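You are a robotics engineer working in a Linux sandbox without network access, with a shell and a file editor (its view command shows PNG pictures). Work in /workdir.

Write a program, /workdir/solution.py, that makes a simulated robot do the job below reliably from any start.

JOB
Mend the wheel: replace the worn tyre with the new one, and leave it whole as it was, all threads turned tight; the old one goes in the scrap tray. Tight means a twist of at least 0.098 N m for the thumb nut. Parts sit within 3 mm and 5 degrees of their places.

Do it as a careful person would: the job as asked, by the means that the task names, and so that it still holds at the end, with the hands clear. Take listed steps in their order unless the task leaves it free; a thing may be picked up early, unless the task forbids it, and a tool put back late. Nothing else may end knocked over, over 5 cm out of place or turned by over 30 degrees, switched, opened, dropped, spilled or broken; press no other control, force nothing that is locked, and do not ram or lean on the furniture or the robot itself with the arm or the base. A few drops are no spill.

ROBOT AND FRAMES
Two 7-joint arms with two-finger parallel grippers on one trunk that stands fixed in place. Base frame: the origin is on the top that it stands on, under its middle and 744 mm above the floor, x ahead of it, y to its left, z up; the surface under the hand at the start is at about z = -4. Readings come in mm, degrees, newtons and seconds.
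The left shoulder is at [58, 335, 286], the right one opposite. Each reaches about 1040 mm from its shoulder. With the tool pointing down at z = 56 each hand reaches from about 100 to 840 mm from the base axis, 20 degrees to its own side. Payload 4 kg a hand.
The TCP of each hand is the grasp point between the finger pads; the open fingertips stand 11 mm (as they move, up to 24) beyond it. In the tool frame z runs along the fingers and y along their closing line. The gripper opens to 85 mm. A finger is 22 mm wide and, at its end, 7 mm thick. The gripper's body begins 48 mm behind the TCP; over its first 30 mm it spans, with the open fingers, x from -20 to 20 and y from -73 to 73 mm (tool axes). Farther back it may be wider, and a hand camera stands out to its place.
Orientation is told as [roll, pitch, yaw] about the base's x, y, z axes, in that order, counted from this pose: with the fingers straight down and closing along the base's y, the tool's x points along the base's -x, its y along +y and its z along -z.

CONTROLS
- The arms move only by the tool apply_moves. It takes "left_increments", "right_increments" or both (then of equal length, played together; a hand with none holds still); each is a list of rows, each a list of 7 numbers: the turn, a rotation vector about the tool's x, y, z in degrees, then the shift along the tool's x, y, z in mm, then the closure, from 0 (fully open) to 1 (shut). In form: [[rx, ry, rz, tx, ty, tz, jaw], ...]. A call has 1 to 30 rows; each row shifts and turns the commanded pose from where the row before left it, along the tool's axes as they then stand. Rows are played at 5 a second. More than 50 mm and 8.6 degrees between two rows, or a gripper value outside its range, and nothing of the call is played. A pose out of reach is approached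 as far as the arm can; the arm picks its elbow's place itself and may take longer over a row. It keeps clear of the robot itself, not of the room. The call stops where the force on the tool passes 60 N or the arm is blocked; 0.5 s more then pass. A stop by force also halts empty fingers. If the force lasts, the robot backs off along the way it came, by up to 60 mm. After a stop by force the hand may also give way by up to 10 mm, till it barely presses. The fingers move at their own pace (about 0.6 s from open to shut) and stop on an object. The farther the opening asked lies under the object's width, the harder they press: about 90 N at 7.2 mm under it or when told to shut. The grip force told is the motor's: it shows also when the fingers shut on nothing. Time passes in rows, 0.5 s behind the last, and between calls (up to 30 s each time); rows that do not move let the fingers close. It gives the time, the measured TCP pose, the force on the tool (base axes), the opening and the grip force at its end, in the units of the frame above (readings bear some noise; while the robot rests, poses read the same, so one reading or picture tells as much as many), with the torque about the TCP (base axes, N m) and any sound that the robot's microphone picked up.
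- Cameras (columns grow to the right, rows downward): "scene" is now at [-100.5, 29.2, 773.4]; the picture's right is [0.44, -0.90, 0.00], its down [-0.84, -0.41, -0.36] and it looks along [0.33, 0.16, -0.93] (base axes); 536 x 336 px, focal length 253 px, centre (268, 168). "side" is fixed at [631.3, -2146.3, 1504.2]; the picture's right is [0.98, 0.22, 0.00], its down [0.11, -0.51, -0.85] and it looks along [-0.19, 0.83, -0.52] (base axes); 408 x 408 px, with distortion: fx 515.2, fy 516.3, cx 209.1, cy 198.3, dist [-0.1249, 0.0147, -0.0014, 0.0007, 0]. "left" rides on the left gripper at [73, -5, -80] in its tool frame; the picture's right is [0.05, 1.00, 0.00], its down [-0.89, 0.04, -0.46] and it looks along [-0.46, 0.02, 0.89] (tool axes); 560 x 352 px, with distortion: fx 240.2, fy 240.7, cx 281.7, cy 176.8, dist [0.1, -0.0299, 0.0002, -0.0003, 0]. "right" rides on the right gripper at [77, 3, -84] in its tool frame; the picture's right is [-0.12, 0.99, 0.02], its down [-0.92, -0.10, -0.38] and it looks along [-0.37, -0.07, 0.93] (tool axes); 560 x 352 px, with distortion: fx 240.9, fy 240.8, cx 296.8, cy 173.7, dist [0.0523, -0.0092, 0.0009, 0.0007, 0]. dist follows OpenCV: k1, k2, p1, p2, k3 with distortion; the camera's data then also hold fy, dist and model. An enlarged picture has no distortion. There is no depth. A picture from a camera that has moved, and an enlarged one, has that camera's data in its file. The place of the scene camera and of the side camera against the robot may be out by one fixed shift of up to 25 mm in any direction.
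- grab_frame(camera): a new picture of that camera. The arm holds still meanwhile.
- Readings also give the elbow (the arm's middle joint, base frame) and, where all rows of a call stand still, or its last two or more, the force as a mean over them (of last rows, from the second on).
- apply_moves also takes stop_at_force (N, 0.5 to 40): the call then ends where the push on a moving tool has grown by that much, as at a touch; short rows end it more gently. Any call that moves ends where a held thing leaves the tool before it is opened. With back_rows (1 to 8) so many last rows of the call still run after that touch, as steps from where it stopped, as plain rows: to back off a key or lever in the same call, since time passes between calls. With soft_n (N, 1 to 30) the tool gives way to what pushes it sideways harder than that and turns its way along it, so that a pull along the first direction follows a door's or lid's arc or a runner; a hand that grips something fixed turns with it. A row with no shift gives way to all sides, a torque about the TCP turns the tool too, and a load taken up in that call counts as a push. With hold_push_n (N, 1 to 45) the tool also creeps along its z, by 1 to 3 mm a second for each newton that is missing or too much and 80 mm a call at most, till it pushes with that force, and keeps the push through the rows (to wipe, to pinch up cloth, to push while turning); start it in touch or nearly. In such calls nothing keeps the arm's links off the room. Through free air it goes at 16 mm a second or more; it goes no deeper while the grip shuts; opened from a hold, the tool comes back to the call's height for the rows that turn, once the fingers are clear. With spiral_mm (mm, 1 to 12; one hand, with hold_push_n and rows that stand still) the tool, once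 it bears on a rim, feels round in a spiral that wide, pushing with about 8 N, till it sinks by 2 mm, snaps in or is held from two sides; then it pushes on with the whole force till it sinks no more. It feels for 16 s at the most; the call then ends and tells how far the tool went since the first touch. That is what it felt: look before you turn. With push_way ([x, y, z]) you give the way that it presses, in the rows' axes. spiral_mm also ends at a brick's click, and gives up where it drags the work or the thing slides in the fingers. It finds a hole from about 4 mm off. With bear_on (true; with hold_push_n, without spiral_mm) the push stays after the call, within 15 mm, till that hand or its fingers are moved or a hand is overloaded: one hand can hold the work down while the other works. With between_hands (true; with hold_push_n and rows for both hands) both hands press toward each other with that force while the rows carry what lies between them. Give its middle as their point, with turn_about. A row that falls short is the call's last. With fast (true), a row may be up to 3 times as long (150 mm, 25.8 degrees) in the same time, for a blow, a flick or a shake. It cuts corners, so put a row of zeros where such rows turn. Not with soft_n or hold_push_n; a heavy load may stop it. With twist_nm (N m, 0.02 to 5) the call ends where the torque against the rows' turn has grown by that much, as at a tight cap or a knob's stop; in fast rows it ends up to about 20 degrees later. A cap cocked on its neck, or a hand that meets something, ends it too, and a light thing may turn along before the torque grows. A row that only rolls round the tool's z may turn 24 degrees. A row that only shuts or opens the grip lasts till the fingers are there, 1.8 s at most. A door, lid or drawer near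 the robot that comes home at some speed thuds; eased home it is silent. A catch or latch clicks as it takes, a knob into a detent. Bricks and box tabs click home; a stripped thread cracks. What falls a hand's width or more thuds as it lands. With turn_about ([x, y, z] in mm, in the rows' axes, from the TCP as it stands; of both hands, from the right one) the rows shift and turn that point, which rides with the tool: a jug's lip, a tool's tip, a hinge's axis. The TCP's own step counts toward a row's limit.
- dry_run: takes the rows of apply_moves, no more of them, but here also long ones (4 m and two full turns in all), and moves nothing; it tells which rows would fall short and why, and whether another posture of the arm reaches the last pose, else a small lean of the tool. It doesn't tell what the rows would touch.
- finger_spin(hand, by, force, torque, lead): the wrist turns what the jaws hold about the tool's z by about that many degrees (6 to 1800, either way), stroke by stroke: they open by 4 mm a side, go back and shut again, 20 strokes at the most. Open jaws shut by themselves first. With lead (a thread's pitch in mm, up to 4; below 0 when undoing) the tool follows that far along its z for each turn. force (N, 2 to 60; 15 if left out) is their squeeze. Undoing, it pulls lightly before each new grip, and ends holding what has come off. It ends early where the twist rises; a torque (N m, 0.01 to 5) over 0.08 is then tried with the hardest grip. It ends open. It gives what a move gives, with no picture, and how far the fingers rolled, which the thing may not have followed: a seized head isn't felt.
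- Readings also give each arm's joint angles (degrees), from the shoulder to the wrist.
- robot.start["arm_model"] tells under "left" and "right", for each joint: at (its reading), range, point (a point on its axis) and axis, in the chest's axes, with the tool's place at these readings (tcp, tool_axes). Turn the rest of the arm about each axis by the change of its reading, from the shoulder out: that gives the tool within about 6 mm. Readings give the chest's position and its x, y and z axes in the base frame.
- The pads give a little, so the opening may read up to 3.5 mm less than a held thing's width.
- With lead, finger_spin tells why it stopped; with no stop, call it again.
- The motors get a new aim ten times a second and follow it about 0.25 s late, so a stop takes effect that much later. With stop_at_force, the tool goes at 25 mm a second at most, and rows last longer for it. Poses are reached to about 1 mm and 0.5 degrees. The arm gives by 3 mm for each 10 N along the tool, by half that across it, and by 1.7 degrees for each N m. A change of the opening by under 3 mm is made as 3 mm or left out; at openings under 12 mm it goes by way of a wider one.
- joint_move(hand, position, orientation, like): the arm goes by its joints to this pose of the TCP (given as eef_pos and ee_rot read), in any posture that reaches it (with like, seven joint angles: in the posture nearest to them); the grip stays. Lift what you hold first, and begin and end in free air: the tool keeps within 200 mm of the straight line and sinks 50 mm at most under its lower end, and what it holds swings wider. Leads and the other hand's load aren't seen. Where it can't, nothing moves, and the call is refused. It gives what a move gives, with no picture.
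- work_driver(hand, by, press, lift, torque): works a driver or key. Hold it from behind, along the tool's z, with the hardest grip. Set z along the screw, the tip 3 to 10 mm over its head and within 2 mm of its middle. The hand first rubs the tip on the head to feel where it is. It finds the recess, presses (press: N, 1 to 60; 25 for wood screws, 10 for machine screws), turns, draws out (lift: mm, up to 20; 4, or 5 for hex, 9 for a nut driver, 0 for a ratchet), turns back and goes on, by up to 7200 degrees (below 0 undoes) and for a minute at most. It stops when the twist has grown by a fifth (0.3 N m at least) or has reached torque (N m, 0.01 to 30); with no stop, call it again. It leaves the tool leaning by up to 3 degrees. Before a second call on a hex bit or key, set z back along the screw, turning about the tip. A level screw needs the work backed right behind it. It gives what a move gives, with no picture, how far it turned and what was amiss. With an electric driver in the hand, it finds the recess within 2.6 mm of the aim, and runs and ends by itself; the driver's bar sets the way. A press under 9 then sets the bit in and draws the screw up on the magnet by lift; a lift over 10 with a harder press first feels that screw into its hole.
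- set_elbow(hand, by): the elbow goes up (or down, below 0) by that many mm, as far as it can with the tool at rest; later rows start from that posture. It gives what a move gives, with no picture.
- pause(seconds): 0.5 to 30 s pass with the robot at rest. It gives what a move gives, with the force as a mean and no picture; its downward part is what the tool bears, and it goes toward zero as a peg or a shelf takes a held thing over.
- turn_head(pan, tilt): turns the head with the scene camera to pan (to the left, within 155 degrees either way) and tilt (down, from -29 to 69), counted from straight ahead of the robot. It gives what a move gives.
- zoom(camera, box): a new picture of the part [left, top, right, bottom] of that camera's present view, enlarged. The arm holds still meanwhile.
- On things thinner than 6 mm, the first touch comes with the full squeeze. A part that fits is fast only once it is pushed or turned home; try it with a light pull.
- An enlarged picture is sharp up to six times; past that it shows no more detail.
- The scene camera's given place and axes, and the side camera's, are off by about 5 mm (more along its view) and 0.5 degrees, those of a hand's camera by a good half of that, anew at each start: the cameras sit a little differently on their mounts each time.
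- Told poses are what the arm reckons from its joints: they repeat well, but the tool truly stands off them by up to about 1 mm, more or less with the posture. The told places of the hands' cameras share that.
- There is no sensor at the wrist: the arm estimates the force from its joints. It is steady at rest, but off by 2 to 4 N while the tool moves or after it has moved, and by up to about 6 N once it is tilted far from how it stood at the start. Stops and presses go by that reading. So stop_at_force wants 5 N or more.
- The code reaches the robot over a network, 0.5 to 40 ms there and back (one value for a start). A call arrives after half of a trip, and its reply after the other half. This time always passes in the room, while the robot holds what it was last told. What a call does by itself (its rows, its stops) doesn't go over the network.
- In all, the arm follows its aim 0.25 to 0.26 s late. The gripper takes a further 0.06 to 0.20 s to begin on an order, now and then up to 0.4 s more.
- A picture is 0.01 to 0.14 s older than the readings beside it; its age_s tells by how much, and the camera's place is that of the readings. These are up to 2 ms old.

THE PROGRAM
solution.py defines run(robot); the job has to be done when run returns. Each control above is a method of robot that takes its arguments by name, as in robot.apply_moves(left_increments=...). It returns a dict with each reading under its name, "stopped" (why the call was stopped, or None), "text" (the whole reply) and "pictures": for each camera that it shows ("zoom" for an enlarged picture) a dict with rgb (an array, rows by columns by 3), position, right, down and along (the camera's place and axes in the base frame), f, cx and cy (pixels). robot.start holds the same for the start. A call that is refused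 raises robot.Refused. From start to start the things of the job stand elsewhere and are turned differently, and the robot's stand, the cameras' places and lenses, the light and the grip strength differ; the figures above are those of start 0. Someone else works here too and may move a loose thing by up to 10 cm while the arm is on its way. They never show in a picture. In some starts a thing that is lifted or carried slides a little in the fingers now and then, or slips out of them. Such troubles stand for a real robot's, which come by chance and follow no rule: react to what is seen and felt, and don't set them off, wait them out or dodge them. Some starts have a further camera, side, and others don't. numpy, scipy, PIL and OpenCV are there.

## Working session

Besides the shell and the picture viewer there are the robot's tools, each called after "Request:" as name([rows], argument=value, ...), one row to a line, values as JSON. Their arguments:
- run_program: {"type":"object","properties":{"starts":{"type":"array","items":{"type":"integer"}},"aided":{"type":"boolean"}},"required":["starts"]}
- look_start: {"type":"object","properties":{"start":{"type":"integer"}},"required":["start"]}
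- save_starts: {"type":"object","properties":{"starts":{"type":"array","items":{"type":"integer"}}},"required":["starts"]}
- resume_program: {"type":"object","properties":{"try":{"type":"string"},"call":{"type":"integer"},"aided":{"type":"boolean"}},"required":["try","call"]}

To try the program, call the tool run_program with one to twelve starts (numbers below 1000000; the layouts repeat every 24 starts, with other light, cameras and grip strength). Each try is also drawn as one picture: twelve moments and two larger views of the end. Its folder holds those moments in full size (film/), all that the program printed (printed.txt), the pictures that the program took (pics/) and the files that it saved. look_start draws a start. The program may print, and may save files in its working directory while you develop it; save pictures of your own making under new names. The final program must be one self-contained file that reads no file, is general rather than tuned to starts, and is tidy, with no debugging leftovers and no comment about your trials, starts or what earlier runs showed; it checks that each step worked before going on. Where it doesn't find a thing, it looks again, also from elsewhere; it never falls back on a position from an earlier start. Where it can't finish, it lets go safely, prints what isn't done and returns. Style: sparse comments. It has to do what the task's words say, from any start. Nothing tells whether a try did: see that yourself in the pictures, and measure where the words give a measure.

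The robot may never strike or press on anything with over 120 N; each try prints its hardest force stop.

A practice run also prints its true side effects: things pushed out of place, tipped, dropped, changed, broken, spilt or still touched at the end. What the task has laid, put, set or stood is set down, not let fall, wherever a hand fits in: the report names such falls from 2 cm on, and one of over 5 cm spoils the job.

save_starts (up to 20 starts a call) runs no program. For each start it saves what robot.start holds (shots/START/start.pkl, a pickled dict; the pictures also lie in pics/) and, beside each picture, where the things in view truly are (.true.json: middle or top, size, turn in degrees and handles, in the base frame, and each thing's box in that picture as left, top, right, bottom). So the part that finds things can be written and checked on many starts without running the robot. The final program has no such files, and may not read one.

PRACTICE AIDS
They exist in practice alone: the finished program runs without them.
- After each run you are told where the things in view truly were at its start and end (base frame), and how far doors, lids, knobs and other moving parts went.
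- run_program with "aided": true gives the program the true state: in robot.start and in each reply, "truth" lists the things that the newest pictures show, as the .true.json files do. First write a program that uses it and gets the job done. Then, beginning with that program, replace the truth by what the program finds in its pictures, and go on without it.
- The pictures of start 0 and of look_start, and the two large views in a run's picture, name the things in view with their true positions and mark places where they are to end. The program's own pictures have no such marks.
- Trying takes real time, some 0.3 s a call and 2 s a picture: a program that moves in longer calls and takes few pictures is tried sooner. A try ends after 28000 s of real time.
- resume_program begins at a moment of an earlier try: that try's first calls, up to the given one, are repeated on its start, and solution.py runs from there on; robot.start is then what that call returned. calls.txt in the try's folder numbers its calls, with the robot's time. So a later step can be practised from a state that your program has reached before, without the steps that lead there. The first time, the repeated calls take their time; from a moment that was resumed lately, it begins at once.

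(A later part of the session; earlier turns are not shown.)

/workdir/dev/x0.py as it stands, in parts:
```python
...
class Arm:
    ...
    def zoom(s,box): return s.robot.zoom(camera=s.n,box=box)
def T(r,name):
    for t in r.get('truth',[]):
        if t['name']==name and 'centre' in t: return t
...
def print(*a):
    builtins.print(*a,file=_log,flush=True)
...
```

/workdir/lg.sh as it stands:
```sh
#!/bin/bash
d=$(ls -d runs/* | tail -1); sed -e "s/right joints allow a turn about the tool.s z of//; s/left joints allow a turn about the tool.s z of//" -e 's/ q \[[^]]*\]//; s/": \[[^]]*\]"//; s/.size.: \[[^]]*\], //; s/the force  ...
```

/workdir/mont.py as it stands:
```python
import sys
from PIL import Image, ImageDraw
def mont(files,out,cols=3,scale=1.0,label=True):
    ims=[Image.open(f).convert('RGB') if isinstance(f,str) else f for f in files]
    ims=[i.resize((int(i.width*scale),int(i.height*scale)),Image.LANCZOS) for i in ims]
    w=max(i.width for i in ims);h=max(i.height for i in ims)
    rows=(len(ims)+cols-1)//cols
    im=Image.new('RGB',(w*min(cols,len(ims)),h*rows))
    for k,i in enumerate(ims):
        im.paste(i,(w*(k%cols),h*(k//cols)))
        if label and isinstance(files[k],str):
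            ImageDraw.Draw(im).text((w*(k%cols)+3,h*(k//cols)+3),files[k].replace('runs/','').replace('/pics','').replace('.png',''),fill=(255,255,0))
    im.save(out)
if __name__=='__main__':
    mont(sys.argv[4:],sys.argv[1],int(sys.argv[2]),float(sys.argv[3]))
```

```bash
cd /workdir; ./lg.sh 400 | grep -v ^open | grep -v ^back;  d=$(ls -d runs/* | tail -1); grep spin $d/calls.txt | tail -n +8| cut -c1-150
```

```text
 t 501.4 [155.5, 134.7, 135.8] [0.0, -0.1, -29.9] F [-0.8, 0.8, 1.1] T [-0.14, -0.09, -0.06] op 31.2 22.9 ['taken'] ['right']
 t 504.6 [154.6, 135.1, 126.8] [0.0, -0.1, -30.4] F [-3.8, -1.6, 2.0] T [0.24, -0.53, -0.12] op 31.2 22.2 [] []
turn t 507.3 [154.6, 134.6, 126.4] [-0.2, 0.0, 161.4] F [-4.1, -1.1, 2.0] T [-0.07, -0.46, -0.04] op 31.2 21.8 [] []
    thumb nut ([155.0, 135.0, 104.0], -85.0, 0, [98.0, 109.0])
turn t 514.9 [154.5, 135.0, 125.0] [0.0, 0.0, 161.4] F [1.8, -0.5, 1.5] T [-0.01, -0.08, -0.03] op 33.2 37.8 [] []
    thumb nut ([155.0, 135.0, 103.0], 106.0, 0, [98.0, 109.0])
turn t 522.6 [153.8, 135.1, 125.1] [0.0, 0.0, 161.8] F [-3.2, -2.4, -0.4] T [0.07, -0.16, -0.08] op 33.7 38.9 [] []
    thumb nut ([155.0, 135.0, 103.0], -62.0, 0, [97.0, 108.0])
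turn t 530.2 [153.9, 135.0, 123.8] [-0.2, 0.0, 161.7] F [-2.3, -3.6, 0.1] T [0.35, -0.2, 0.04] op 32.8 29.3 [] []
    thumb nut ([155.0, 135.0, 102.0], 130.0, 0, [97.0, 108.0])
turn t 538.1 [154.2, 134.9, 123.0] [-0.1, 0.0, 161.4] F [-4.2, -2.4, 2.1] T [0.04, -0.5, -0.08] op 31.7 23.4 [] []
    thumb nut ([155.0, 135.0, 102.0], -39.0, 0, [96.0, 107.0])
turn t 545.8 [154.2, 135.0, 122.6] [0.0, 0.0, 161.6] F [-1.0, -3.7, 0.7] T [0.35, -0.12, -0.19] op 33.2 35.1 [] []
    thumb nut ([155.0, 135.0, 101.0], 152.0, 0, [96.0, 106.0])
spin t 617.8 [154.9, 134.6, 119.1] [0.8, 0.2, 69.5] F [-1.0, -1.1, 1.6] T [0.23, 0.02, -0.12] op 49.9 0.1 ['fingers rolled: 980.0', 'strokes: 6'] []
    thumb nut ([155.0, 135.0, 98.0], -107.0, 0, [92.0, 103.0])
    outer rim ([155.0, 135.0, 59.0], -97.0, 0, [43.0, 74.0])
    axle spacer ([155.0, 135.0, 86.0], -97.0, 0, [82.0, 90.0])
spin t 659.2 [154.4, 135.2, 118.3] [0.4, -0.4, 130.8] F [-1.1, 0.1, 2.4] T [-0.08, -0.03, -0.04] op 49.9 0.1 ['fingers rolled: 322.0', 'strokes: 4', 'stopped: the twist at the wrist rose to the torque asked for'] []
    thumb nut ([155.0, 135.0, 96.0], -101.0, 0, [91.0, 102.0])
    outer rim ([155.0, 135.0, 59.0], -97.0, 0, [43.0, 74.0])
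    axle spacer ([155.0, 135.0, 86.0], -97.0, 0, [82.0, 90.0])
0.15 t 670.9 [154.4, 135.2, 118.4] [0.3, -0.4, 128.7] F [-2.1, -0.7, 1.4] T [0.08, -0.2, -0.05] op 48.8 0.0 ['fingers rolled: 2.0', 'strokes: 2', 'stopped: the twist at the wrist rose to the torque asked for'] []
    thumb nut ([155.0, 135.0, 96.0], -101.0, 0, [91.0, 102.0])
0.2 t 682.4 [154.5, 135.0, 118.6] [0.2, -0.5, 126.2] F [-1.9, -0.7, 1.5] T [0.04, -0.11, -0.11] op 49.3 0.1 ['fingers rolled: 2.0', 'strokes: 2', 'stopped: the twist at the wrist rose to the torque asked for'] []
    thumb nut ([155.0, 135.0, 96.0], -101.0, 0, [91.0, 102.0])
0.3 t 694.2 [154.6, 134.9, 118.7] [0.0, -0.6, 121.9] F [-1.6, -0.8, -0.9] T [0.0, -0.12, -0.06] op 49.3 0.1 ['fingers rolled: 2.0', 'strokes: 2', 'stopped: the twist at the wrist rose to the torque asked for'] []
    thumb nut ([155.0, 135.0, 96.0], -101.0, 0, [91.0, 102.0])
0.45 t 706.1 [154.4, 134.8, 118.9] [-0.1, -0.6, 116.6] F [-1.7, -2.2, 0.5] T [0.35, -0.22, -0.23] op 49.5 0.0 ['fingers rolled: 2.0', 'strokes: 2', 'stopped: the twist at the wrist rose to the torque asked for'] []
    thumb nut ([155.0, 135.0, 96.0], -100.0, 0, [91.0, 102.0])
0.7 t 718.4 [154.4, 135.3, 119.1] [0.1, -0.7, 98.7] F [-0.2, -0.2, 0.5] T [-0.05, 0.08, -0.16] op 49.3 0.0 ['fingers rolled: 11.0', 'strokes: 2', 'stopped: the twist at the wrist rose to the torque asked for'] []
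    thumb nut ([155.0, 135.0, 96.0], -101.0, 0, [91.0, 102.0])
1.0 t 730.0 [154.4, 135.2, 119.2] [0.1, -0.9, 96.1] F [-3.1, 0.2, 0.4] T [-0.04, -0.36, -0.15] op 46.9 0.1 ['fingers rolled: 1.0', 'strokes: 2', 'stopped: the twist at the wrist rose to the torque asked for'] []
    thumb nut ([155.0, 135.0, 96.0], -102.0, 0, [91.0, 102.0])
258 617.8 s finger_spin
260 659.2 s finger_spin
262 670.9 s finger_spin
264 682.4 s finger_spin
266 694.2 s finger_spin
268 706.1 s finger_spin
270 718.4 s finger_spin
272 730.0 s finger_spin
```

Request:
save_starts(starts=[24,48,72,25,49,27,51,28,29,31,38,62,39,41,47,71,34,33,42,44])

```text
shots/24: start.pkl, pics/000_scene.true.json, pics/000_right.true.json, pics/000_left.true.json, pics/000_side.true.json
shots/48: start.pkl, pics/000_scene.true.json, pics/000_right.true.json, pics/000_left.true.json, pics/000_side.true.json
shots/72: start.pkl, pics/000_scene.true.json, pics/000_right.true.json, pics/000_left.true.json
shots/25: start.pkl, pics/000_scene.true.json, pics/000_right.true.json, pics/000_left.true.json
shots/49: start.pkl, pics/000_scene.true.json, pics/000_right.true.json, pics/000_left.true.json, pics/000_side.true.json
shots/27: start.pkl, pics/000_scene.true.json, pics/000_right.true.json, pics/000_left.true.json
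shots/51: start.pkl, pics/000_scene.true.json, pics/000_right.true.json, pics/000_left.true.json
shots/28: start.pkl, pics/000_scene.true.json, pics/000_right.true.json, pics/000_left.true.json, pics/000_side.true.json
shots/29: start.pkl, pics/000_scene.true.json, pics/000_right.true.json, pics/000_left.true.json
shots/31: start.pkl, pics/000_scene.true.json, pics/000_right.true.json, pics/000_left.true.json
shots/38: start.pkl, pics/000_scene.true.json, pics/000_right.true.json, pics/000_left.true.json, pics/000_side.true.json
shots/62: start.pkl, pics/000_scene.true.json, pics/000_right.true.json, pics/000_left.true.json
shots/39: start.pkl, pics/000_scene.true.json, pics/000_right.true.json, pics/000_left.true.json, pics/000_side.true.json
shots/41: start.pkl, pics/000_scene.true.json, pics/000_right.true.json, pics/000_left.true.json
shots/47: start.pkl, pics/000_scene.true.json, pics/000_right.true.json, pics/000_left.true.json, pics/000_side.true.json
shots/71: start.pkl, pics/000_scene.true.json, pics/000_right.true.json, pics/000_left.true.json
shots/34: start.pkl, pics/000_scene.true.json, pics/000_right.true.json, pics/000_left.true.json
shots/33: start.pkl, pics/000_scene.true.json, pics/000_right.true.json, pics/000_left.true.json
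shots/42: start.pkl, pics/000_scene.true.json, pics/000_right.true.json, pics/000_left.true.json, pics/000_side.true.json
shots/44: start.pkl, pics/000_scene.true.json, pics/000_right.true.json, pics/000_left.true.json, pics/000_side.true.json
```

```bash
cd /workdir; cat > ov.py <<'E'
import json,pickle,glob,numpy as np,os
def things(s):
    th={}
    for f in glob.glob(f'shots/{s}/pics/*.true.json'):
        for t in json.load(open(f))['things']:
            if 'centre' in t: th[t['name']]=t
    return th
if __name__=='__main__':
  for s in [0,24,48,72,1,25,49,3,27,51,4,28,5,29,14,38,62,23,47,71]:
    th=things(s);d=pickle.load(open(f'shots/{s}/start.pkl','rb'))
    print(s,*[(n[:7],*[int(v) for v in th[n]['centre'][:2]],int(th[n]['size'][0]),int(th[n]['yaw'])) for n in ['outer rim','new tyre','scrap tray','wheel leaflet','oil can'] if n in th],np.int32(d['left_eef_pos']))
E
python3 ov.py; python3 mont.py m.png 3 1 shots/{24,48,72,25,49,51,62,47,71}/pics/000_scene.png
```

```text
0 ('outer r', 121, 184, 106, -84) ('new tyr', 65, 522, 142, -50) ('scrap t', 220, -165, 186, -101) ('wheel l', 360, 220, 407, -104) [463 601 299]
24 ('outer r', 121, 184, 106, -84) ('new tyr', 65, 522, 142, -50) ('scrap t', 220, -165, 186, -101) ('wheel l', 360, 220, 407, -104) [420 638 318]
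48 ('outer r', 121, 184, 106, -84) ('new tyr', 65, 522, 142, -50) ('scrap t', 220, -165, 186, -101) ('wheel l', 360, 220, 407, -104) [405 436 379]
72 ('outer r', 121, 184, 106, -84) ('new tyr', 65, 522, 142, -50) ('scrap t', 220, -165, 186, -101) ('wheel l', 360, 220, 407, -104) [451 602 304]
1 ('outer r', 52, 152, 112, 134) ('new tyr', -164, 364, 150, -96) ('scrap t', 345, -155, 197, -172) [416 626 321]
25 ('outer r', 52, 152, 112, 134) ('new tyr', -163, 364, 150, -96) ('scrap t', 345, -155, 197, -172) [454 553 329]
49 ('outer r', 52, 152, 112, 134) ('new tyr', -163, 364, 150, -96) ('scrap t', 345, -155, 197, -172) [402 484 358]
3 ('outer r', 118, 191, 108, 94) ('new tyr', 161, -18, 144, -60) ('scrap t', 111, 574, 190, 89) [416 446 302]
27 ('outer r', 118, 191, 108, 94) ('new tyr', 161, -18, 144, -60) [412 515 391]
51 ('outer r', 118, 191, 108, 94) ('new tyr', 161, -18, 144, -60) [398 537 365]
4 ('outer r', 104, -127, 106, -45) ('new tyr', -153, 124, 141, -125) ('scrap t', 265, -331, 186, -51) ('wheel l', 319, 83, 429, -55) [458 -37 396]
28 ('outer r', 104, -127, 106, -45) ('new tyr', -153, 124, 141, -125) ('scrap t', 265, -331, 186, -51) ('wheel l', 319, 83, 429, -55) [458 -35 396]
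5 ('outer r', 273, -308, 107, -40) ('new tyr', 144, -106, 142, 180) ('scrap t', 478, -555, 187, -44) ('wheel l', 473, -67, 423, -43) [542 -40 318]
29 ('outer r', 273, -308, 107, -40) ('new tyr', 144, -106, 142, 180) ('scrap t', 478, -555, 187, -44) ('wheel l', 473, -67, 423, -43) [452 -83 329]
14 ('outer r', 142, 95, 112, 89) ('new tyr', 65, 489, 149, -110) ('scrap t', 237, -110, 196, 81) [356 290 397]
38 ('outer r', 142, 95, 112, 89) ('new tyr', 65, 489, 149, -110) ('scrap t', 237, -110, 196, 81) [381 258 346]
62 ('outer r', 142, 95, 112, 89) ('new tyr', 65, 489, 149, -110) ('scrap t', 237, -110, 196, 81) [497 382 311]
23 ('outer r', 192, 222, 106, -96) ('new tyr', 466, 481, 142, -124) ('scrap t', 180, -43, 186, -106) ('wheel l', 439, 111, 417, -93) ('oil can', 515, -306, 188, -160) [383 519 324]
47 ('outer r', 192, 222, 106, -96) ('new tyr', 466, 481, 142, -124) ('scrap t', 180, -43, 186, -106) ('wheel l', 439, 111, 417, -93) [386 502 356]
71 ('outer r', 192, 222, 106, -96) ('new tyr', 466, 481, 142, -124) ('scrap t', 180, -43, 186, -106) ('wheel l', 439, 111, 417, -93) ('oil can', 515, -306, 188, -160) [428 603 319]
```

View /workdir/m.png

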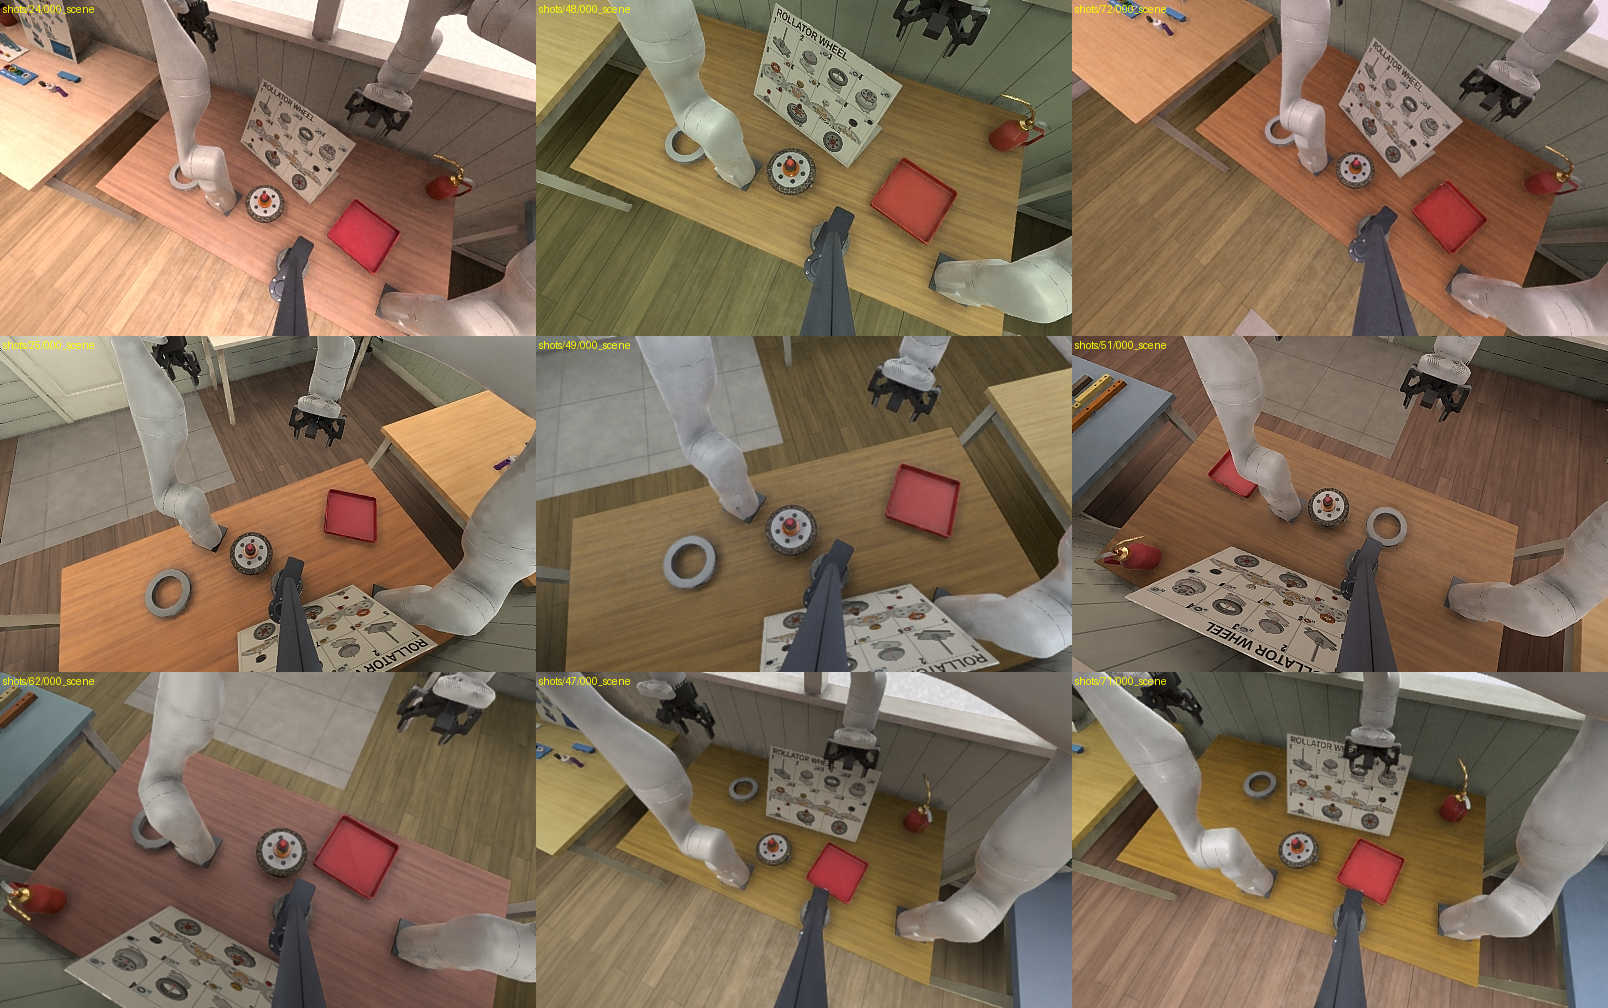

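```bash
cd /workdir; cat > kin.py <<'E'
import pickle,numpy as np
from scipy.spatial.transform import Rotation as Rot
np.set_printoptions(precision=2,suppress=True,linewidth=150)
for s in (0,5):
  d=pickle.load(open(f'shots/{s}/start.pkl','rb'))
  for n in ('left','right'):
    m=d['arm_model'][n]
    P=np.array(m['point'])+d['chest position'];A=np.array(m['axis']);tcp=np.array(m['tcp'])+d['chest position'];Rt=np.array(m['tool_axes']).T
    dq=np.radians(-np.array(m['at']))
    R=np.eye(3);t=np.zeros(3);out=[]
    for i in range(7):
        out.append(np.r_[R@P[i]+t,R@A[i]])
        Ri=Rot.from_rotvec(A[i]*dq[i]).as_matrix();t=t+R@(P[i]-Ri@P[i]);R=R@Ri
    if s==0: print(n);print(np.array(out))
    print(R@tcp+t,(R@Rt).T.ravel())
E
python3 kin.py
cat > dev/e8.py <<'E'
def run(robot):
    p=robot.start['pictures']['side']
    for X,h in (([-50,0,420],110),([0,0,90],35)):
        d=np.array(X)-p['position'];z=d@p['along'];u,v=p['cx']+p['f']*(d@p['right'])/z, p['cy']+p['f']*(d@p['down'])/z
        robot.zoom(camera='side',box=[u-h,v-h,u+h,v+h])
    for pan,tilt in ((0,69),(90,69),(155,69),(-90,69)):
        r=robot.turn_head(pan=pan,tilt=tilt);print(r['t'],r['head pan, tilt'],list(r['pictures']))
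        r=robot.grab_frame(camera='scene');print(r['pictures']['scene']['position'])
E
cat dev/x0.py dev/e8.py > solution.py
```

```text
left
[[  60.    330.1   157.6     0.      0.     -1.  ]
 [  60.03  335.42  285.9     0.      1.      0.  ]
 [  59.97  341.9   496.3     0.     -0.      1.  ]
 [  60.05  335.46  706.69   -0.      1.     -0.  ]
 [  60.07  329.09  915.08    0.     -0.      1.  ]
 [  60.11  328.93 1020.96   -0.      1.      0.  ]
 [  60.03  328.71 1188.36   -0.     -0.      1.  ]]
[  59.94  328.69 1330.46] [-1. -0. -0.  0. -1. -0. -0. -0.  1.]
right
[[  60.   -329.9   157.6     0.      0.      1.  ]
 [  59.98 -335.28  285.9    -0.      1.      0.  ]
 [  59.97 -341.65  496.34   -0.      0.     -1.  ]
 [  60.   -335.27  706.7     0.      1.      0.  ]
 [  59.96 -328.91  915.13   -0.      0.     -1.  ]
 [  60.05 -328.73 1021.02   -0.      1.      0.  ]
 [  60.04 -328.54 1188.42   -0.     -0.     -1.  ]]
[  60.12 -328.58 1330.52] [-1.  0.  0. -0. -1.  0.  0.  0.  1.]
[  59.77  328.61 1330.48] [-1.  0. -0. -0. -1.  0. -0.  0.  1.]
[  59.75 -328.69 1330.51] [-1.  0. -0. -0. -1.  0. -0.  0.  1.]
```

Request:
run_program(starts=[1], aided=true)

```text
start 1: the program ran to its end; ended at 9 s after 10 calls; force stops 0; side effects: none; picture: runs/013_start1/film.png
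truly, at the start (base frame, mm): new tyre middle [-164.0, 364.0, 3.0], turned -96.0 degrees; outer rim middle [52.0, 152.0, 54.0], turned 134.0 degrees; reflector ring middle [52.0, 152.0, 59.0], turned 134.0 degrees; thumb nut middle [52.0, 152.0, 91.0], turned 134.0 degrees; axle cap middle [52.0, 152.0, 104.0], turned 134.0 degrees; worn tyre middle [52.0, 152.0, 36.0], turned 134.0 degrees; scrap tray top [345.0, -155.0, -6.0], turned -172.0 degrees; scrap tray middle [345.0, -155.0, 2.0], turned -172.0 degrees
truly, at the end (base frame, mm): new tyre middle [-164.0, 364.0, 3.0], turned -96.0 degrees; outer rim middle [52.0, 152.0, 54.0], turned 134.0 degrees; reflector ring middle [52.0, 152.0, 59.0], turned 134.0 degrees; flanged bush middle [52.0, 152.0, 69.0], turned 134.0 degrees; axle spacer middle [52.0, 152.0, 81.0], turned 134.0 degrees; thumb nut middle [52.0, 152.0, 91.0], turned 134.0 degrees; axle cap middle [52.0, 152.0, 104.0], turned 134.0 degrees; worn tyre middle [52.0, 152.0, 36.0], turned 134.0 degrees; scrap tray top [345.0, -155.0, -6.0], turned -172.0 degrees; scrap tray middle [345.0, -155.0, 2.0], turned -172.0 degrees
```

```bash
cd /workdir; ./lg.sh;  d=$(ls -d runs/* | tail -1); python3 - $d <<'E'
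import sys,json,glob,numpy as np,cv2
from PIL import Image
from mont import mont
ims=[]
for f in sorted(glob.glob(sys.argv[1]+'/pics/*zoom.png')):
    p=json.load(open(f[:-3]+'json'));im=cv2.resize(np.array(Image.open(f).convert('RGB')),None,fx=1.6,fy=1.6)
    st=100 if not ims else 50
    for x in range(-200,201,st):
        for z in range(0,901,st):
            d=np.array([x,0,z])-p['position'];zz=d@p['along'];u,v=p['cx']+p['f']*(d@p['right'])/zz, p['cy']+p['f']*(d@p['down'])/zz
            cv2.circle(im,(int(u*1.6),int(v*1.6)),2,(255,0,0) if x==0 or z==0 else (0,255,0),-1)
    ims.append(Image.fromarray(im))
fs=sorted(glob.glob(sys.argv[1]+'/pics/*scene.png'))
a=Image.new('RGB',(536,672));a.paste(Image.open(fs[1]),(0,0));a.paste(Image.open(fs[-2]),(0,336))
mont(ims+[a],'m.png',3)
E
```

```text
1.3 [0.0, 68.8] []
[-93.8  -0.  773.3]
3.3 [90.1, 68.7] []
[-160.1   66.3  773.4]
5.1 [154.6, 68.7] []
[-219.9   28.4  773.4]
9.0 [-90.0, 68.7] []
[-160.   -66.3  773.4]
```

View /workdir/m.png

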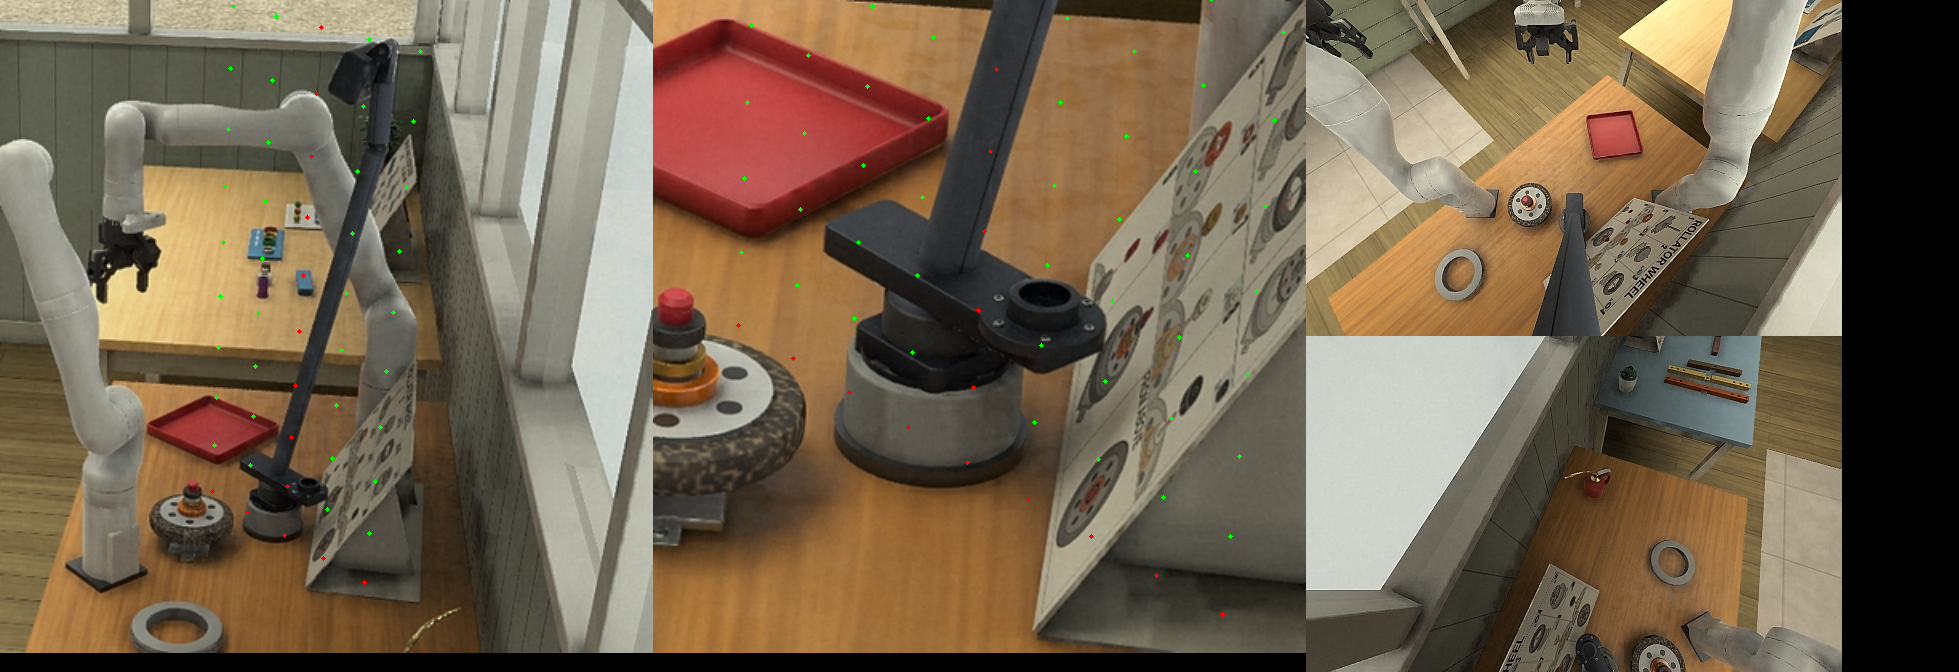

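```bash
cd /workdir; mkdir -p src; cat > src/10_base.py <<'E'
"""Replaces the worn tyre of a rollator wheel.

The cap, nut, spacer and outer rim (with its bush and reflector) are laid on the bench, the
tyres are swapped, and the parts go back on in reverse order. Units: mm, degrees, newtons.
"""
import cv2
import numpy as np
from scipy import ndimage, sparse
from scipy.optimize import least_squares
from scipy.sparse.csgraph import dijkstra
from scipy.spatial.transform import Rotation

UP = np.array([0.0, 0.0, 1.0])
TOOL_DOWN = np.diag([-1.0, 1.0, -1.0])


class Stuck(Exception):
    """A step that can't be carried out."""


class Lost(Stuck):
    """The held thing has left the fingers."""


def turn(vector):
    return Rotation.from_rotvec(vector, degrees=True).as_matrix()


def turn_between(a, b):
    return Rotation.from_matrix(a.T @ b).as_rotvec(degrees=True)


def pointing_down(yaw, lean=0.0):
    """Tool axes for a yaw about the vertical and a lean about the closing line."""
    return turn(np.multiply.outer(yaw, UP)) @ TOOL_DOWN @ turn([0, lean, 0])


def yaw_of(axes):
    return np.degrees(np.arctan2(-axes[0, 1], axes[1, 1]))


def wrap(angle):
    return (angle + 180) % 360 - 180


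def heading(angle):
    a = np.radians(angle)
    return np.stack([np.cos(a), np.sin(a), np.zeros_like(a)], -1)


def bearing(vector):
    return np.degrees(np.arctan2(vector[..., 1], vector[..., 0]))


def length(vector):
    return np.sqrt(np.sum(np.square(vector), -1))


def at_height(point, z):
    return np.array([point[0], point[1], z], float)


def fingertip(opening):
    """How far the fingertips stand beyond the TCP."""
    return np.sqrt(57.15 ** 2 - (opening / 2 - 5.5) ** 2) - 32.8
E
cat > src/20_view.py <<'E'


class View:
    """A picture with its camera; a hand's picture also knows where the fingers are."""

    def __init__(self, picture):
        self.rgb = np.asarray(picture["rgb"], np.float32)
        self.eye = np.array(picture["position"], float)
        self.axes = np.column_stack([picture[k] for k in ("right", "down", "along")])
        self.focal = np.array([picture["f"], picture.get("fy", picture["f"])])
        self.middle = np.array([picture["cx"], picture["cy"]]) - 0.5
        self.dist = picture.get("dist")
        self.size = np.array(self.rgb.shape[1::-1])
        self.open = np.ones(self.rgb.shape[:2], np.uint8)
        self.tcp = self.tool = None
        self.blurred = {}

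    def project(self, points):
        local = (points - self.eye) @ self.axes
        flat = local[..., :2] / np.maximum(local[..., 2:], 1e-3)
        if self.dist is not None:
            k1, k2, p1, p2, k3 = self.dist
            x, y = np.clip(flat[..., 0], -2, 2), np.clip(flat[..., 1], -2, 2)
            r2 = np.minimum(x * x + y * y, 2.2)
            skew = np.stack([2 * p1 * x * y + p2 * (r2 + 2 * x * x),
                             p1 * (r2 + 2 * y * y) + 2 * p2 * x * y], -1)
            flat = flat * (1 + r2 * (k1 + r2 * (k2 + r2 * k3)))[..., None] + skew
        return np.clip(flat * self.focal + self.middle, -9000, 9000)

    def shows(self, pixels):
        return self.sample(pixels, self.open.astype(np.float32), cv2.BORDER_CONSTANT) > 0.99

    def sample(self, pixels, image=None, border=cv2.BORDER_REPLICATE):
        image = self.rgb if image is None else image
        flat = np.asarray(pixels, np.float32).reshape(-1, 2)
        padded = np.resize(flat, (len(flat) // 512 + 1, 512, 2))
        values = cv2.remap(image, padded, None, cv2.INTER_LINEAR, borderMode=border)
        return values.reshape(-1, *image.shape[2:])[:len(flat)].reshape(pixels.shape[:-1] + image.shape[2:])

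    def tones(self, blur):
        if blur not in self.blurred:
            self.blurred[blur] = np.log(cv2.GaussianBlur(self.rgb, (0, 0), blur) + 60)
        return self.blurred[blur]

    def hide(self, corners):
        """Marks the outline of a convex body as blocked."""
        corners = corners[(corners - self.eye) @ self.axes[:, 2] > 10]
        if len(corners) > 2:
            cv2.fillConvexPoly(self.open, cv2.convexHull(self.project(corners).astype(np.int32)), 0)

    def pixel_size(self, point):
        return max((point - self.eye) @ self.axes[:, 2], 1.0) / self.focal[0]
E
cat > devlib.py <<'E'
import glob,json,os,sys,pickle
import numpy as np
from PIL import Image
np.set_printoptions(precision=2,suppress=True,linewidth=170)
for _f in sorted(glob.glob('/workdir/src/*.py')):
    exec(compile(open(_f).read(),_f,'exec'))
from mont import mont
def load(f):
    p=json.load(open(f[:-3]+'json'));p['rgb']=np.array(Image.open(f).convert('RGB'));return p
def pics(run,pat='*'):
    return sorted(glob.glob(f'/workdir/runs/{run:03d}_*/pics/{pat}.png'),key=lambda f:(int(os.path.basename(f).split('_')[0]),f))
def draw(v,pts,k=2,col=(0,255,0),im=None):
    if im is None: im=cv2.resize(v.rgb.astype(np.uint8),None,fx=k,fy=k,interpolation=cv2.INTER_CUBIC)
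    for u in v.project(pts).reshape(-1,2):
        x,y=np.round((u+.5)*k-.5).astype(int)
        if 0<=x<im.shape[1] and 0<=y<im.shape[0]: im[y,x]=col
    return im
E
cat > geo.py <<'E'
from devlib import *
# bundle adjustment on the rim's dots and edge, with the mount as unknown
d=pickle.load(open('shots/2/start.pkl','rb'));v0=View(d['pictures']['right'])
Rt=Rotation.from_euler('xyz',d['right_ee_rot'],degrees=True).as_matrix()@TOOL_DOWN
mp=Rt.T@(v0.eye-d['right_eef_pos']);mR=Rt.T@v0.axes
def mk(f,c):
    v=View(load(f));v.e0=v.eye.copy();v.a0=v.axes.copy();v.tool=v.axes@mR.T;v.tcp=v.eye-v.tool@mp;setc(v,c);return v
def setc(v,c):
    v.eye=v.e0+v.tool@c[:3];v.axes=v.tool@turn(c[3:6])@mR
def circ(c,r,n=60):
    a=np.arange(n)*360/n;return c+r*heading(a),heading(a+90)
def meas(v,P,Tn,reach,blur=0.8):
    u=v.project(P);t=v.project(P+.1*Tn)-u;t/=length(t)[:,None];n=t[:,::-1]*[1,-1]
    o=np.arange(-reach-1,reach+1.1,.5);s=v.sample(u[:,None]+o[:,None]*n[:,None],cv2.GaussianBlur(v.rgb,(0,0),blur))
    g=length(s[:,2:]-s[:,:-2]);k=np.argmax(g[:,1:-1],1)+1;i=np.arange(len(k))
    a,b,c=g[i,k-1],g[i,k],g[i,k+1];off=o[k+1]+.25*np.clip((a-c)/(a-2*b+c-1e-9),-1,1)
    return u+off[:,None]*n,n,(b>4)&v.shows(u)&(b>=a)&(b>=c)
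def model(x):
    c=x[6:9];L=[circ(c+x[9]*heading(np.array(x[10]+60*k)),x[11],24) for k in range(6)]+[circ(c,x[12],120)]
    return np.vstack([l[0] for l in L]),np.vstack([l[1] for l in L])
if __name__=='__main__':
    fs=pics(4,'0[01][017]_[rz]*')[1:]+pics(5,'004*')+pics(5,'010*')+pics(5,'03[38]*')+pics(7,'06[03]*')+pics(7,'074*')
    x=np.array([0,0,0,0,0,0,155,135,58.,38,-96,7,56.5]);V=[mk(f,x) for f in fs]
    for reach,sel in ((7,[0]),(5,[0]),(7,[0,1,3]),(4,[0,1,3]),(2,[0,1,3]),(6,range(len(V))),(3,range(len(V))),(2,range(len(V)))):
        M={i:meas(V[i],*model(x),reach) for i in sel}
        def res(x,split=False):
            P=model(x)[0];out=[]
            for i,(u,n,ok) in M.items():
                setc(V[i],x);out.append(np.sum((V[i].project(P)-u)*n,1)[ok])
            return out if split else np.concatenate(out+[x[:3]/3,x[3:6]/.3,[(x[8]-58.2)*50]])
        x=least_squares(res,x,loss='cauchy',f_scale=reach/6,diff_step=None).x
        for v in V:setc(v,x)
        print(x,np.array([np.median(abs(r)) for r in res(x,True)]))
    np.save('cal2.npy',x)
E
python3 geo.py
```

```text
[  0.    -0.    -0.    -0.07   0.26   0.   155.86 138.16  58.2   38.36 -96.19   6.67  55.81] [0.25]
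[  0.    -0.     0.     0.03   0.03   0.   156.26 139.21  58.2   38.45 -96.13   7.29  56.03] [0.11]
[  2.45   1.06  -0.77  -0.03   0.25  -0.03 154.96 136.02  58.2   38.48 -96.11   7.32  56.11] [0.1  0.12 2.51]
[  3.66   1.83  -0.66   0.01   0.26  -0.02 154.36 134.78  58.2   38.51 -96.12   7.24  56.08] [0.1  0.12 0.16]
[  3.83   1.93  -0.81   0.04   0.23  -0.01 154.37 134.77  58.2   38.53 -96.12   7.31  56.14] [0.09 0.1  0.1 ]
[  4.8    1.99  -2.69   0.02   0.19   0.05 154.43 134.83  58.2   38.96 -96.17   7.47  56.67] [0.15 0.14 0.18 0.16 0.42 0.3  0.27 0.45 0.53 0.7 ]
[  4.83   1.96  -2.68   0.01   0.18   0.05 154.42 134.83  58.2   38.96 -96.18   7.47  56.68] [0.14 0.13 0.17 0.13 0.35 0.27 0.23 0.4  0.47 0.74]
[  4.84   1.93  -2.68   0.01   0.18   0.04 154.42 134.82  58.2   38.96 -96.16   7.47  56.68] [0.14 0.13 0.14 0.11 0.37 0.28 0.2  0.41 0.44 0.75]
```

```bash
cd /workdir; cat > geo2.py <<'E'
from geo import *
X=np.load('cal2.npy')
def refit(f,show=True):
    v=mk(f,X);x=X.copy()
    for reach in (6,3,2):
        u,n,ok=meas(v,*model(x),reach)
        def res(y):
            x[6:9]=y[:3];x[10]=y[3];return np.sum((v.project(model(x)[0])-u)*n,1)[ok]
        r=least_squares(res,np.r_[x[6:9],x[10]],loss='cauchy',f_scale=reach/6);res(r.x)
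    if show:print(f[14:],x[6:9]-X[6:9],np.median(abs(r.fun)).round(2),v.tcp,yaw_of(v.tool).round())
    return v,x[6:9].copy()
if __name__=='__main__':
    for f in pics(4,'0[01][017]_[rz]*')[1:]+pics(4,'015*')+pics(4,'034*')+pics(5,'004*')+pics(5,'010*')+pics(5,'03[38]*')+pics(7,'06[03]*')+pics(7,'074*')+pics(7,'090*'): refit(f)
E
python3 geo2.py
```

```text
004_start2/pics/007_right.png [-0.03  0.05 -0.4 ] 0.1 [155.07 134.71 200.11] 90.0
004_start2/pics/010_right.png [-0.01 -0.02  0.2 ] 0.11 [154.56 134.41 149.92] 90.0
004_start2/pics/011_zoom.png [-0.03 -0.   -0.13] 0.12 [154.56 134.41 150.03] 90.0
004_start2/pics/015_right.png [ 0.07  0.04 -0.21] 0.11 [155.   134.72 149.9 ] 90.0
004_start2/pics/034_right.png [0.94 0.68 0.48] 0.15 [200.66   4.39 200.09] 142.0
005_start2/pics/004_right.png [-0.06 -0.08  0.09] 0.11 [154.71 134.96 171.02] -30.0
005_start2/pics/010_zoom.png [-0.1   0.09 -0.06] 0.16 [154.72 134.93 130.56] -30.0
005_start2/pics/033_zoom.png [ 0.1  -0.13 -0.14] 0.19 [154.91 134.75 139.4 ] -30.0
005_start2/pics/038_zoom.png [-0.07  0.03  0.09] 0.2 [154.8  135.08 118.04] -30.0
007_start2/pics/060_zoom.png [0.04 0.16 0.12] 0.21 [154.1  134.33 132.11] 112.0
007_start2/pics/063_zoom.png [ 0.24 -0.28 -0.19] 0.12 [154.42 135.74 161.29] -30.0
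007_start2/pics/074_zoom.png [ 0.31  0.18 -0.22] 0.13 [154.84 134.6  145.59] -30.0
007_start2/pics/090_zoom.png [ 0.24 -0.13 -0.01] 0.15 [154.64 134.98 145.36] -30.0
```

```bash
cd /workdir; cat > geo3.py <<'E'
from geo2 import *
def acc(vs,rr,zz,top=14):
    a=np.arange(90)*4.;R,Z=np.meshgrid(rr,zz);S=0
    for v,c in vs:
        P=c+R[...,None,None]*heading(a)+Z[...,None,None]*UP
        u=v.project(P);t=v.project(P+.1*heading(a+90))-u;t/=length(t)[...,None];n=t[...,::-1]*[1,-1]
        im=v.tones(.7)
        gn=length(v.sample(u+.6*n,im)-v.sample(u-.6*n,im));gt=length(v.sample(u+.6*t,im)-v.sample(u-.6*t,im))
        g2=np.maximum(length(v.sample(u+1.4*n,im)-v.sample(u+.2*n,im)),length(v.sample(u-1.4*n,im)-v.sample(u-.2*n,im)))
        S=S+np.mean(np.tanh(np.maximum(gn-4*gt,0)/.02)*(gn>g2)*v.shows(u),-1)/len(vs)
    S=ndimage.gaussian_filter(S,.7);pk=np.argwhere(S==ndimage.maximum_filter(S,7));pk=sorted(pk,key=lambda p:-S[tuple(p)])[:top]
    print(' '.join(f'({rr[j]:.1f},{zz[i]:.1f}:{S[i,j]:.2f})' for i,j in pk))
def W(*fs): return [refit(f,False) for f in fs]
A=np.arange
if __name__=='__main__':
  print('cap');acc(W(*pics(4,'011*'),*pics(5,'010*')),A(3,14,.15),A(40,62,.15),6)
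  print('nut');acc(W(*pics(5,'033*')),A(1,20,.15),A(30,58,.15),10)
  print('spacer');acc(W(*pics(7,'074*')),A(1,20,.15),A(20,58,.15),10)
  print('bush');acc(W(*pics(7,'090*')),A(1,28,.15),A(-2,30,.15),12)
  print('tyre');acc(W(*pics(4,'010*'),*pics(7,'090*'),*pics(5,'004*')),A(55,80,.25),A(-32,2,.25),8)
  c=X[6:9]+[.2,0,0]
  print('inner');acc([(mk(f,X),c) for f in pics(7,'138*')+pics(7,'106*')+pics(7,'122*')],A(42,78,.2),A(-34,0,.2),10)
  print('axle');acc([(mk(f,X),c) for f in pics(7,'138*')+pics(7,'106*')+pics(7,'122*')],A(1,7,.1),A(-24,60,.2),6)
E
python3 geo3.py; python3 - <<'E'
from devlib import *
a=Image.open(pics(4,'034*')[0]).crop((0,220,140,340)).resize((560,480),Image.BICUBIC)
b=Image.open(pics(7,'138*')[0]).crop((80,0,480,352)).resize((545,480),Image.BICUBIC)
c=Image.open(pics(5,'027*')[0]).crop((180,90,340,220)).resize((590,480),Image.BICUBIC)
mont([a,b,c],'m.png')
E
```

```text
cap
(10.0,56.2:0.41) (7.0,59.3:0.30) (10.0,44.5:0.27) (10.0,51.8:0.15) (11.5,54.1:0.14) (10.6,57.4:0.13)
nut
(3.1,52.0:0.42) (16.3,43.8:0.37) (17.0,42.7:0.36) (4.7,44.1:0.21) (4.0,42.9:0.21) (16.7,33.0:0.20) (17.3,34.3:0.19) (4.0,50.7:0.18) (3.2,41.5:0.15) (1.1,46.3:0.15)
spacer
(3.1,52.1:0.52) (5.2,31.7:0.45) (13.0,31.2:0.36) (13.1,24.2:0.32) (17.6,23.3:0.31) (4.0,50.6:0.29) (4.0,29.4:0.20) (1.9,26.9:0.17) (1.1,45.9:0.17) (3.1,29.0:0.16)
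bush
(25.9,10.9:0.54) (4.6,23.6:0.39) (25.0,12.1:0.33) (17.6,23.3:0.32) (4.6,24.8:0.22) (17.5,11.6:0.21) (3.2,21.2:0.21) (17.8,15.7:0.20) (25.9,0.4:0.20) (18.1,16.7:0.19) (17.0,10.4:0.18) (17.0,13.9:0.18)
tyre
(56.8,0.0:0.64) (73.5,-6.0:0.30) (75.5,-9.2:0.27) (75.8,-10.8:0.26) (75.5,-26.0:0.15) (75.5,-23.5:0.15) (75.8,-17.0:0.13) (63.5,-9.0:0.13)
inner
(48.2,-19.4:0.29) (50.4,-22.4:0.18) (48.0,-3.0:0.15) (46.8,-1.0:0.15) (49.4,-5.6:0.14) (48.8,-4.4:0.14) (48.6,-16.2:0.14) (44.6,-13.8:0.13) (52.4,-7.8:0.13) (76.8,-10.2:0.13)
axle
(3.1,51.8:0.40) (4.1,50.2:0.26) (4.4,-20.2:0.25) (4.9,-19.2:0.23) (4.2,23.4:0.13) (5.9,-16.6:0.13)
```

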